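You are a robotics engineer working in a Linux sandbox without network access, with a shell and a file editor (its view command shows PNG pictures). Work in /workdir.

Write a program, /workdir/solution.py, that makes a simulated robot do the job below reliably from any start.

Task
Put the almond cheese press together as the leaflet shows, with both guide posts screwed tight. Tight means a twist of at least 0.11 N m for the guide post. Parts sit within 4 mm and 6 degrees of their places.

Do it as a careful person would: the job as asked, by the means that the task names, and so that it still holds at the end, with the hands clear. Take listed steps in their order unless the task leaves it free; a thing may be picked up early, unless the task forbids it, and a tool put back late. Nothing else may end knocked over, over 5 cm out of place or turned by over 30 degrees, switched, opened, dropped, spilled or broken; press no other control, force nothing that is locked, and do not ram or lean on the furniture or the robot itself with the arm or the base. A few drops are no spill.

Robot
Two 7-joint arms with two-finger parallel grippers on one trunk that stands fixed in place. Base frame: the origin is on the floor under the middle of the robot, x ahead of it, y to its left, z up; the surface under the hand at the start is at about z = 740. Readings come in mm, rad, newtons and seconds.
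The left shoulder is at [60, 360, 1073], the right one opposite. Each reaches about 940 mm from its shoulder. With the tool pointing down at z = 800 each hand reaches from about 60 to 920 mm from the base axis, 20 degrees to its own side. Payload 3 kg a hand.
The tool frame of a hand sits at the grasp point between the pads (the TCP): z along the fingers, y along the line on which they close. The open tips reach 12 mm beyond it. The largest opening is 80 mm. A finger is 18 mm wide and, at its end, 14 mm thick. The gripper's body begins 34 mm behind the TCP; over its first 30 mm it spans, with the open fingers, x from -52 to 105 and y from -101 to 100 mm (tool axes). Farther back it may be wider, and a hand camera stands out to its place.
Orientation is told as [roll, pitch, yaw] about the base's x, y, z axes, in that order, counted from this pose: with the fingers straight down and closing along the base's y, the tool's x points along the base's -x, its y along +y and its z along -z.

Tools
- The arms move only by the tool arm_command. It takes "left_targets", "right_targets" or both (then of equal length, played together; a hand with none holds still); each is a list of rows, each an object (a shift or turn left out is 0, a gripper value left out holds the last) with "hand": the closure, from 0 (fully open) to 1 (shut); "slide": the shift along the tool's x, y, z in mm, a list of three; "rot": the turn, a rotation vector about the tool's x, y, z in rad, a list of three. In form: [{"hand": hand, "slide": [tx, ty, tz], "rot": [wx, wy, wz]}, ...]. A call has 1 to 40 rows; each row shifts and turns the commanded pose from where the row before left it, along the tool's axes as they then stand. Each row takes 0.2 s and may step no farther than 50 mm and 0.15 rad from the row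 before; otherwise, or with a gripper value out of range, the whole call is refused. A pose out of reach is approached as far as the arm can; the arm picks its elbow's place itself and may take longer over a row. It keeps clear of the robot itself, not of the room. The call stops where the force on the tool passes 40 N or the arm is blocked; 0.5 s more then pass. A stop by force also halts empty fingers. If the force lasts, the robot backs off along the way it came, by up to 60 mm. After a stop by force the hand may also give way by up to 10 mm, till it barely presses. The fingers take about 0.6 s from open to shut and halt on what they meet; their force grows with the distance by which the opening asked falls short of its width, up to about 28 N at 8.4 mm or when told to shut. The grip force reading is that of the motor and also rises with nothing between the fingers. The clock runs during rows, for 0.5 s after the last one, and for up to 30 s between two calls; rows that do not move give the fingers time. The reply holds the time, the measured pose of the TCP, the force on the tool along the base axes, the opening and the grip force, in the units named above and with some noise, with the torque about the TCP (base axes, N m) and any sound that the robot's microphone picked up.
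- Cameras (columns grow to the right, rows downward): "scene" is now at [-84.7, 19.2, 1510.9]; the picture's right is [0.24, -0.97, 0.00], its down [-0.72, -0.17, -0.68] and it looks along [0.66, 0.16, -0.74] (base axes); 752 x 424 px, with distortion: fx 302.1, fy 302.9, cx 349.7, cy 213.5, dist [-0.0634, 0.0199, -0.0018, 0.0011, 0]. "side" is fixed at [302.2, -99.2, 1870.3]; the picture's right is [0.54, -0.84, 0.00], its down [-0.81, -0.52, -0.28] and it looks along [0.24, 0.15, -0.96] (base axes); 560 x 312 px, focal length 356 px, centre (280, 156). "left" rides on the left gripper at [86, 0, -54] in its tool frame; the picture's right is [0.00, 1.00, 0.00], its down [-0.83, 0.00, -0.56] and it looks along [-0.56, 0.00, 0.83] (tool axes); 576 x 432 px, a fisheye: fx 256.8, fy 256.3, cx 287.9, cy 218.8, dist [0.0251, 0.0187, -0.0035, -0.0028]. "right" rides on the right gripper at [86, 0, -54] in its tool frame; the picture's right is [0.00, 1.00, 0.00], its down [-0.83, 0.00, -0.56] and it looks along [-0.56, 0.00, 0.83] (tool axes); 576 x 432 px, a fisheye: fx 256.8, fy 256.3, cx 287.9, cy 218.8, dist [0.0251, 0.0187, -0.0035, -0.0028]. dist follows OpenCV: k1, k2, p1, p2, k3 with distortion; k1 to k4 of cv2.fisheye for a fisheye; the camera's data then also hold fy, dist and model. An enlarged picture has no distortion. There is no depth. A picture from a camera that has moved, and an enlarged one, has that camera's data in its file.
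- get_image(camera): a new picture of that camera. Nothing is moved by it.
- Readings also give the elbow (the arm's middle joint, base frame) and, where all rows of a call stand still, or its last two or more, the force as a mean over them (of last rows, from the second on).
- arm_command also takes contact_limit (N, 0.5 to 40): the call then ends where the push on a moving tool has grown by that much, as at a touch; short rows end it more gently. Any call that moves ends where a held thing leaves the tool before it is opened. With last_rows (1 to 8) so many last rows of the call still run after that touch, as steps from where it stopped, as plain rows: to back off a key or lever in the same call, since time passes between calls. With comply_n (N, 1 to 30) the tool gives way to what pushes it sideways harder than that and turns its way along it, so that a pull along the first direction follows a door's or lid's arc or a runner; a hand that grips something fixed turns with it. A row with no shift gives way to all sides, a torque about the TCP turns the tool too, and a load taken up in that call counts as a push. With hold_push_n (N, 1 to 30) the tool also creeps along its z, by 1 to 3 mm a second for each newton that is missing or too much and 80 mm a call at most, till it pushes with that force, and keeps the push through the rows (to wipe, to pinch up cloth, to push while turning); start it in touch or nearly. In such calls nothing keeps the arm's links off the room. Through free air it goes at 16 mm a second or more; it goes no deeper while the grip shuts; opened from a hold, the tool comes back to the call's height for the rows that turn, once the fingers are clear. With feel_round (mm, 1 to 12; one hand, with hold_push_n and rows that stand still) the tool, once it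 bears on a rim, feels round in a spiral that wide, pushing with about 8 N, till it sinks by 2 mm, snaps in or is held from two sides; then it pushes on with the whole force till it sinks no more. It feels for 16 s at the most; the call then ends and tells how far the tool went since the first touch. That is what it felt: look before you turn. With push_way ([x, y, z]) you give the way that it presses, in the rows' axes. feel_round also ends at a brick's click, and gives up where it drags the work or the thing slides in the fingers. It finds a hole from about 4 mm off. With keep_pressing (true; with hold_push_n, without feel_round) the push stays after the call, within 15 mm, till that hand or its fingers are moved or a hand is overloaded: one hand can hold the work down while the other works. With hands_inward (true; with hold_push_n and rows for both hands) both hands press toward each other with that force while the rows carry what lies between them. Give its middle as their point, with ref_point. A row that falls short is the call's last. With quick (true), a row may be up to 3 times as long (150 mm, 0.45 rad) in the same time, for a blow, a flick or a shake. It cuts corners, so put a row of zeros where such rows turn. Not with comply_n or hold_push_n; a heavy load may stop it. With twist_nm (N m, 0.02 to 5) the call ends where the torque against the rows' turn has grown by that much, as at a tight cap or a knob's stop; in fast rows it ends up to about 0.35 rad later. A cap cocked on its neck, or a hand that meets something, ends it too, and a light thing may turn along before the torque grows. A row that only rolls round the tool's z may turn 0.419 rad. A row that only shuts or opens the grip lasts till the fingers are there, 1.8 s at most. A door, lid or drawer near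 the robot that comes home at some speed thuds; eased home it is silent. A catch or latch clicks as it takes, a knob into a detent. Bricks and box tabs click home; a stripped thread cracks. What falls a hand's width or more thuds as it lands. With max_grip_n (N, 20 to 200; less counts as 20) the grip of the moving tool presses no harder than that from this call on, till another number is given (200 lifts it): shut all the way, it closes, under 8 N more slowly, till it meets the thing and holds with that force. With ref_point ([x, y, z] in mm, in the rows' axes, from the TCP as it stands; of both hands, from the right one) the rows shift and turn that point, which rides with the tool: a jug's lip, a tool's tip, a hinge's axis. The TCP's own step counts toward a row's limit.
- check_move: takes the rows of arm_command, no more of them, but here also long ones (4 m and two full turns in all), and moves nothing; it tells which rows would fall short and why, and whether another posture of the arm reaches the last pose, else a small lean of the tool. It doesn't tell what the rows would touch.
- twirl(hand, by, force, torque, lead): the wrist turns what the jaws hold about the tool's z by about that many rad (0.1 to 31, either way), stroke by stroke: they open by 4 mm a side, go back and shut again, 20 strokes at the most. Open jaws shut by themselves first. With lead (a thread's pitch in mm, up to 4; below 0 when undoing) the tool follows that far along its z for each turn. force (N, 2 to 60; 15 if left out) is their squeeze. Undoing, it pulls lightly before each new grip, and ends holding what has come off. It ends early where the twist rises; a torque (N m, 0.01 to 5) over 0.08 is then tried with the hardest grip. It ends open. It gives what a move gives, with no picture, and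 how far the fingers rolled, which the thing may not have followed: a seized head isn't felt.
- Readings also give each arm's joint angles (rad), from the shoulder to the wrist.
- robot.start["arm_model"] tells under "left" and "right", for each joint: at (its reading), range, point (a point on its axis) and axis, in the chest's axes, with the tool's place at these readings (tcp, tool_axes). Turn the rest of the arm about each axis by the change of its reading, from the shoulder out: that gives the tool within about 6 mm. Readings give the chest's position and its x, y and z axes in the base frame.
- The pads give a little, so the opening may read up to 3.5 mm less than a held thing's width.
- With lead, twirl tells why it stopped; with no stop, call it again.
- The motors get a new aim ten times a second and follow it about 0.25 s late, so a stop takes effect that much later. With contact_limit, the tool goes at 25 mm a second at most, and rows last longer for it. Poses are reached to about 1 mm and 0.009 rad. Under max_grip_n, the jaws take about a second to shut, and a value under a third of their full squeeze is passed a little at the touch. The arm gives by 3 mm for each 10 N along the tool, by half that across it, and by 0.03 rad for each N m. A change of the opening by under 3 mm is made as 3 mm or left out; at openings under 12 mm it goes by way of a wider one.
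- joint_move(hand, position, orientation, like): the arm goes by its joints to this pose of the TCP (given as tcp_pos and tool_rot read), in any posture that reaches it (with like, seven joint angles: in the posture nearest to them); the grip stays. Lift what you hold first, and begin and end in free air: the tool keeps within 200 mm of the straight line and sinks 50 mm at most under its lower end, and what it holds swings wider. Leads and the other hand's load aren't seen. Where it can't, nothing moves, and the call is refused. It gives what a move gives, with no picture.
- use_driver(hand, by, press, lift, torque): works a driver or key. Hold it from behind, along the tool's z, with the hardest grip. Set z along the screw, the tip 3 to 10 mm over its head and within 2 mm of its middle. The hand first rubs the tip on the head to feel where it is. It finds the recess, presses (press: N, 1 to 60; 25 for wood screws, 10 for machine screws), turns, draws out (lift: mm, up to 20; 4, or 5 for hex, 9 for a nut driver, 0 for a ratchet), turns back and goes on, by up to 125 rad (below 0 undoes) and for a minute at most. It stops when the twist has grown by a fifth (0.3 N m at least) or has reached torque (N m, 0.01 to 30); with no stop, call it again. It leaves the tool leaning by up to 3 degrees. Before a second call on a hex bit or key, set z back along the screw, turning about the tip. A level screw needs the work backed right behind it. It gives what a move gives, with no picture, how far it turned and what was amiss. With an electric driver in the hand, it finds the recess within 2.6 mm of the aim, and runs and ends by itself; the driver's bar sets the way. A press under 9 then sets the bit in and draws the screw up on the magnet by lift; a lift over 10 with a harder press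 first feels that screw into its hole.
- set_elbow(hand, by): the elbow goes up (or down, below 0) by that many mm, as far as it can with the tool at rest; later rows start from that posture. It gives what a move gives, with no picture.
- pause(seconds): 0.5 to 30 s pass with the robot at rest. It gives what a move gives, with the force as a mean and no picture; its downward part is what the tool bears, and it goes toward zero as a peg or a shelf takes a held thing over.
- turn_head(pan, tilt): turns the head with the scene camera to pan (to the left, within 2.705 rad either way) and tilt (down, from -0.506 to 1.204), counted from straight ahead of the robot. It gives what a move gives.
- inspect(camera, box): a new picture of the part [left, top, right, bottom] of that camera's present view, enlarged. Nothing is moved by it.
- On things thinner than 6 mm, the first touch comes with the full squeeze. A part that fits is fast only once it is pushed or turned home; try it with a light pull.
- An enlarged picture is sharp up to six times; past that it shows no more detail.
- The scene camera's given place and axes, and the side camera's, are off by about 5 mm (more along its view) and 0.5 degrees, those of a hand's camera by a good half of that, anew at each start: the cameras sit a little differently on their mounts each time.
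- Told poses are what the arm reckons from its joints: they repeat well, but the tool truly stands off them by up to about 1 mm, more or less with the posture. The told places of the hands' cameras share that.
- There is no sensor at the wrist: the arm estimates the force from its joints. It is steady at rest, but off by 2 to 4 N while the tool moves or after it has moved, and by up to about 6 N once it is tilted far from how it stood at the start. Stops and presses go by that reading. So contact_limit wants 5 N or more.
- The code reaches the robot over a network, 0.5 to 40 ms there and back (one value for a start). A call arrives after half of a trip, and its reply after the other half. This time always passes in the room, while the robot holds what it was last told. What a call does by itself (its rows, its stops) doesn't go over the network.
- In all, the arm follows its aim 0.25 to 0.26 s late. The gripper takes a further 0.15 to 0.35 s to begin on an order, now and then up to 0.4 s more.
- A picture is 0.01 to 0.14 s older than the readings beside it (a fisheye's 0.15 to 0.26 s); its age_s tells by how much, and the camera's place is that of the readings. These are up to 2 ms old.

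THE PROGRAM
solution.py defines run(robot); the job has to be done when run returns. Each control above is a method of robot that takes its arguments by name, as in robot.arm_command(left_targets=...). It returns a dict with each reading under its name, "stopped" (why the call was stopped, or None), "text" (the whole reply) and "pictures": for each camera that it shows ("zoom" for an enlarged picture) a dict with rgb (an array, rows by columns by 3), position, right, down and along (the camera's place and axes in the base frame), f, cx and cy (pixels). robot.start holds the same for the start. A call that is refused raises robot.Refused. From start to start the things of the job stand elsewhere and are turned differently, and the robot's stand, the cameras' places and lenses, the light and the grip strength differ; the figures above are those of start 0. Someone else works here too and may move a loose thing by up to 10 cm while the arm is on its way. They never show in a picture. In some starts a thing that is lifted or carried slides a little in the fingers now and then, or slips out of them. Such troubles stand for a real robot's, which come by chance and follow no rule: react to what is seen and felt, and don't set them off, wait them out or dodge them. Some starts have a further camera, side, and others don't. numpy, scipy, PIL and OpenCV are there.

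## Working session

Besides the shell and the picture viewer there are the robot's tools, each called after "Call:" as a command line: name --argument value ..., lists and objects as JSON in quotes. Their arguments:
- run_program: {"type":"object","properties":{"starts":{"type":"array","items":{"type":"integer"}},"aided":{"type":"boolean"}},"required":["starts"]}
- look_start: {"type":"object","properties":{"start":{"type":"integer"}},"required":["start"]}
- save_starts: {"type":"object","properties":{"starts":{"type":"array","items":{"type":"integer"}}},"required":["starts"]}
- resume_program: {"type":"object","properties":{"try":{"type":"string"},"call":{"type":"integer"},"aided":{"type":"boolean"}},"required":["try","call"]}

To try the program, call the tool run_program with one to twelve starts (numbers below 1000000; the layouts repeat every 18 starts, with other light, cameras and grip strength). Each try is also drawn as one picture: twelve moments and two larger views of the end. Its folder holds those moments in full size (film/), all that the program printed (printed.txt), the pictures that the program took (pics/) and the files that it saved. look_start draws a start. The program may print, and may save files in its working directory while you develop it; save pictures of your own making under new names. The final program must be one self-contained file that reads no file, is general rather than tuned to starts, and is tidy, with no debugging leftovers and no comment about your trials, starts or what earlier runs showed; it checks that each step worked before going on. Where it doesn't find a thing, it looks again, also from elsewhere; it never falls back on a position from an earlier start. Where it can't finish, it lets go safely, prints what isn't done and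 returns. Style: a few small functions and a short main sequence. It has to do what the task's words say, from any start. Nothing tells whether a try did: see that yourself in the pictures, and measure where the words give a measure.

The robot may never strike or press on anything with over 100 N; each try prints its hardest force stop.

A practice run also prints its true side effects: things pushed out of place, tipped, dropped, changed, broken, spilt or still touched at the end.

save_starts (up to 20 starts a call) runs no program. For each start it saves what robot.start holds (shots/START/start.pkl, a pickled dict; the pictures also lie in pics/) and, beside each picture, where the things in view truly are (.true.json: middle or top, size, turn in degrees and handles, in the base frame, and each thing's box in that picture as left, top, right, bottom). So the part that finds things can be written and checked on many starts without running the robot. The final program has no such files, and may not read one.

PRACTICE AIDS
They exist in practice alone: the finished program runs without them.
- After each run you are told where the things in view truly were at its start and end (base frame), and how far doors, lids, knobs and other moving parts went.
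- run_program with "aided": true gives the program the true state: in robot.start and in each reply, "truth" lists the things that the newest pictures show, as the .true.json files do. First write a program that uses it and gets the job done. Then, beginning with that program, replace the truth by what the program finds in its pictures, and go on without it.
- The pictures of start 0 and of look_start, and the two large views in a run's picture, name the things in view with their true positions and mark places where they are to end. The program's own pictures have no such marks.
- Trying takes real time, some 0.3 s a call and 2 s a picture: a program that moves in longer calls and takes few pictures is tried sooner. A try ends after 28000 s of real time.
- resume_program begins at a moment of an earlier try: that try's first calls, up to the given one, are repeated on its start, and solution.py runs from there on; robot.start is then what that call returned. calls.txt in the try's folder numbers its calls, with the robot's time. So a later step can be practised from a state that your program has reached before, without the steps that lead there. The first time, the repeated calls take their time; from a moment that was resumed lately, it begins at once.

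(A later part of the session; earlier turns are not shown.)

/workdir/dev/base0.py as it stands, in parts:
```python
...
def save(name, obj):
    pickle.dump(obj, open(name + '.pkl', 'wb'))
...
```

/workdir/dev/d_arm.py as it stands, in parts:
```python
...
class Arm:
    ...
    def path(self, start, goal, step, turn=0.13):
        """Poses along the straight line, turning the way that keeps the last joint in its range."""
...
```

View /workdir/runs/043_start256/film.png

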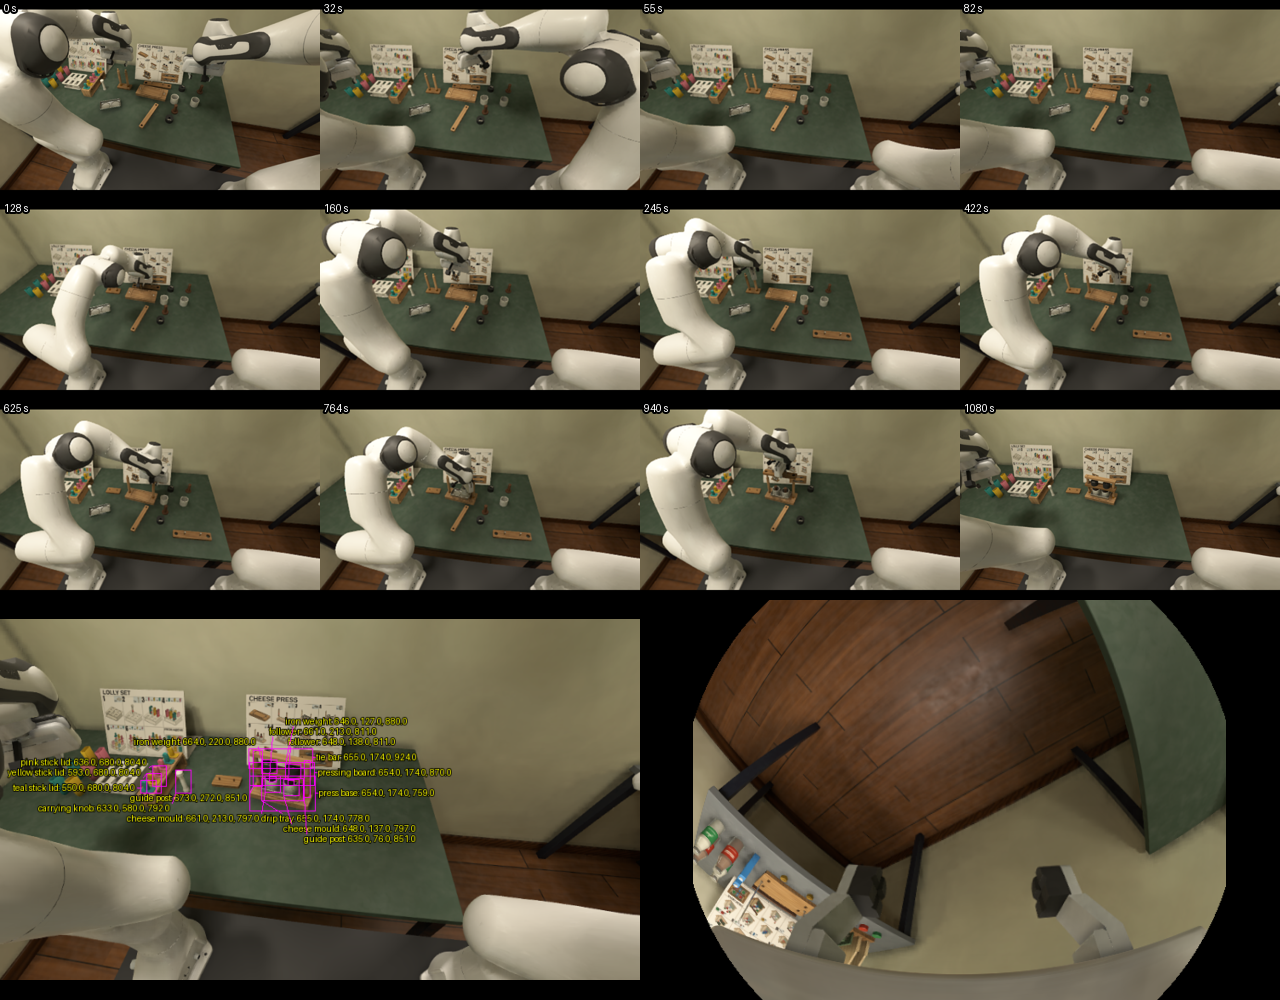

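```bash
cd /workdir/runs; for n in 248 254 256 257 258; do echo == $n; ls 043_start$n/pics | grep -v json | wc -l; ls 043_start$n/pics | grep -v json | grep scene | tr '\n' ' '; echo; grep -v "arm_command$\|inspect$\|get_image$" 043_start$n/calls.txt | cut -c1-120 | tr '\n' ';' | cut -c1-900; echo; done; cat ../dev/mont.py
```

```text
== 248
137
000_scene.png 013_scene.png 067_scene.png 304_scene.png 613_scene.png 
10 12.7 s turn_head;33 51.3 s joint_move;55 80.2 s joint_move;124 240.8 s twirl;125 286.3 s twirl;126 299.4 s twirl;170 405.5 s twirl;171 468.1 s twirl;172 483.4 s twirl;173 496.3 s twirl;296 660.9 s joint_move;441 847.8 s joint_move;510 949.0 s joint_move;

== 254
129
000_scene.png 014_scene.png 069_scene.png 098_scene.png 592_scene.png 
11 12.9 s turn_head;35 51.4 s joint_move;56 80.6 s joint_move;166 332.3 s twirl;167 400.9 s twirl;168 413.4 s twirl;215 521.2 s twirl;216 555.7 s twirl;217 568.5 s twirl;263 622.1 s joint_move;

== 256
142
000_scene.png 014_scene.png 066_scene.png 092_scene.png 266_scene.png 604_scene.png 
11 13.1 s turn_head;35 56.7 s joint_move;162 333.0 s twirl;163 400.2 s twirl;164 412.9 s twirl;211 527.8 s twirl;212 587.3 s twirl;213 612.5 s twirl;214 625.4 s twirl;235 649.4 s joint_move;398 856.5 s joint_move;

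== 257
134
000_scene.png 014_scene.png 066_scene.png 078_scene.png 601_scene.png 
11 13.6 s turn_head;34 48.7 s joint_move;55 77.3 s joint_move;88 185.7 s joint_move;175 345.5 s twirl;176 398.7 s twirl;177 411.4 s twirl;216 456.7 s joint_move;223 530.2 s twirl;224 576.0 s twirl;225 588.5 s twirl;234 600.2 s joint_move;525 980.4 s joint_move;

== 258
145
000_scene.png 014_scene.png 068_scene.png 170_scene.png 574_scene.png 630_scene.png 
11 14.7 s turn_head;35 53.9 s joint_move;56 82.2 s joint_move;147 207.0 s joint_move;176 333.3 s twirl;177 401.9 s twirl;178 414.7 s twirl;219 460.8 s joint_move;229 538.5 s twirl;230 575.6 s twirl;231 588.7 s twirl;588 1040.6 s joint_move;

import sys
from PIL import Image
# usage: mont.py out cols scale files...
out, cols, sc = sys.argv[1], int(sys.argv[2]), float(sys.argv[3])
ims=[Image.open(f).convert('RGB') for f in sys.argv[4:]]
ims=[i.resize((int(i.width*sc),int(i.height*sc))) for i in ims]
W=max(i.width for i in ims);H=max(i.height for i in ims)
rows=(len(ims)+cols-1)//cols
o=Image.new('RGB',(W*cols,H*rows))
for j,i in enumerate(ims): o.paste(i,((j%cols)*W,(j//cols)*H))
o.save(out)
```

```bash
cd /workdir/runs; python3 - <<'EOF'
import glob, os
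from PIL import Image, ImageDraw
def pics(n): return sorted(glob.glob(f'043_start{n}/pics/*.png'))
rows = []
for n, k in ((248, 304), (254, 98), (256, 92), (256, 266), (257, 78), (258, 170), (258, 574)):
    fs = pics(n); i = next(j for j, f in enumerate(fs) if os.path.basename(f).startswith('%03d_scene' % k))
    rows.append(fs[i - 2:i] + fs[i + 1:i + 3])
W, H = 330, 200
o = Image.new('RGB', (W * 4, H * len(rows)))
for r, fs in enumerate(rows):
    for c, f in enumerate(fs):
        im = Image.open(f).convert('RGB'); im.thumbnail((W, H)); ImageDraw.Draw(im).text((3, 3), f[9:12] + ' ' + os.path.basename(f), fill=(255, 255, 0))
        o.paste(im, (c * W, r * H))
o.save('/tmp/setbacks.png')
EOF
```

```text
(no output)
```

View /tmp/setbacks.png

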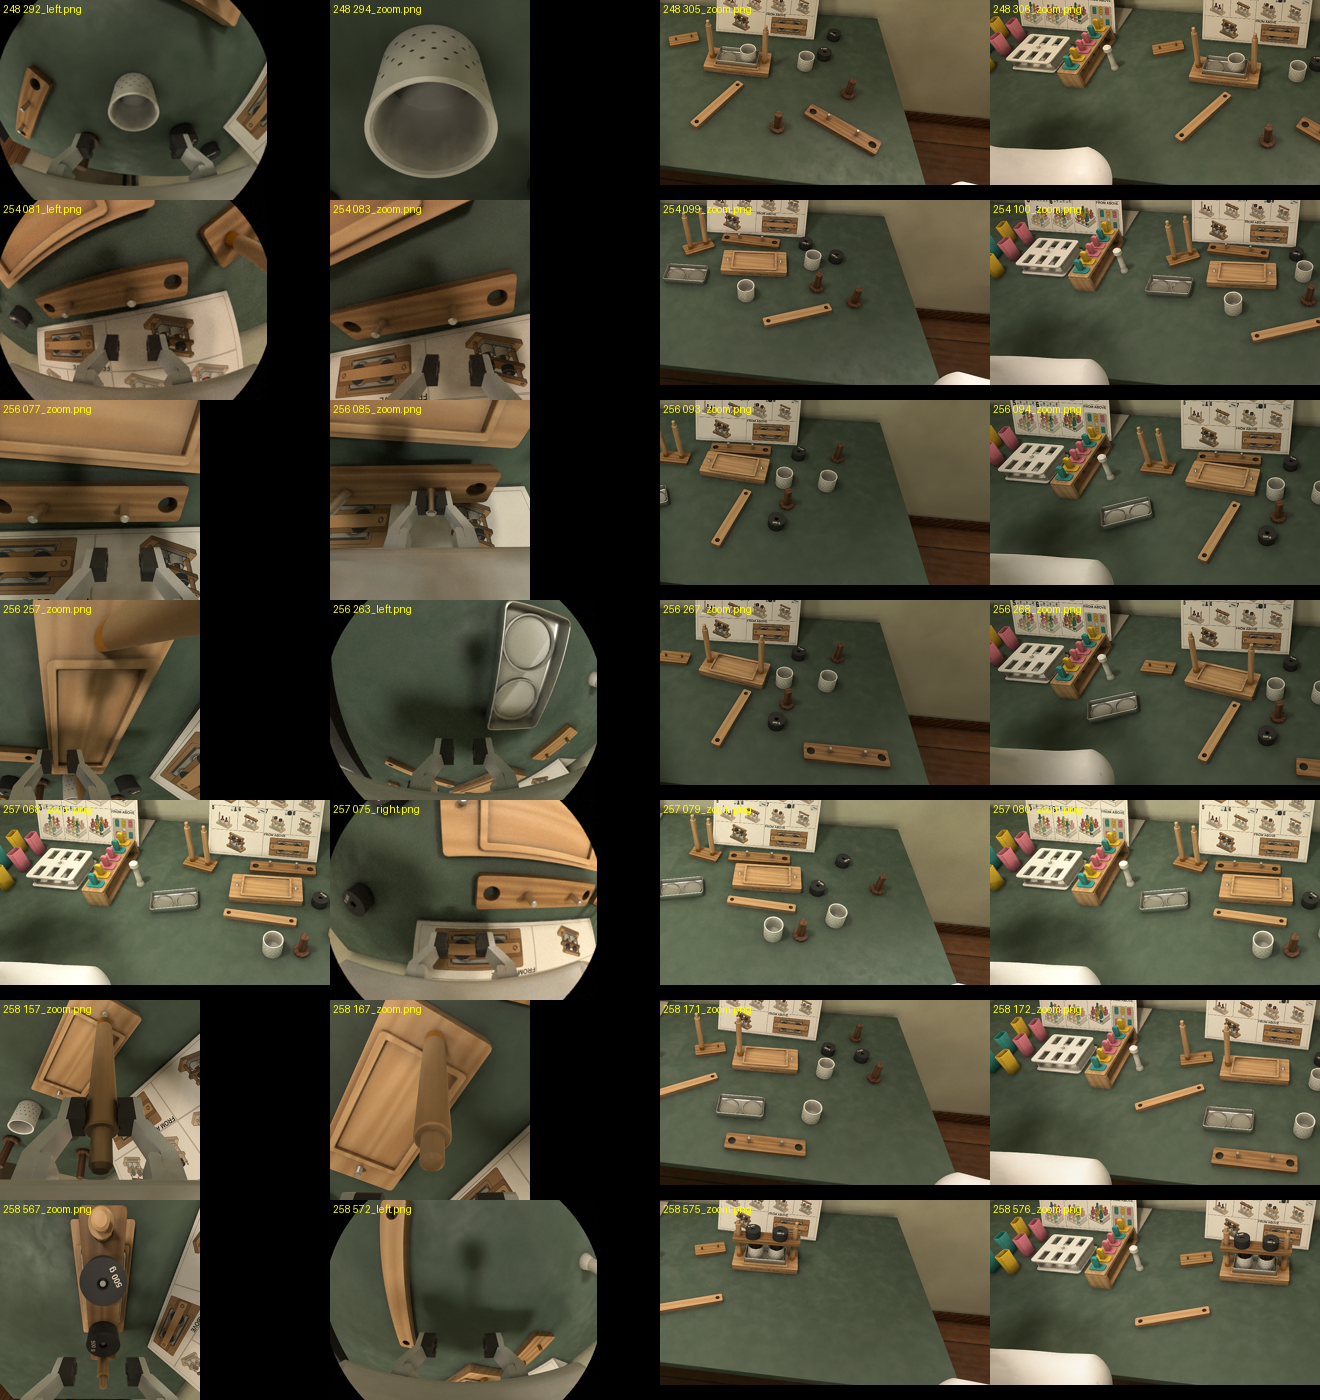

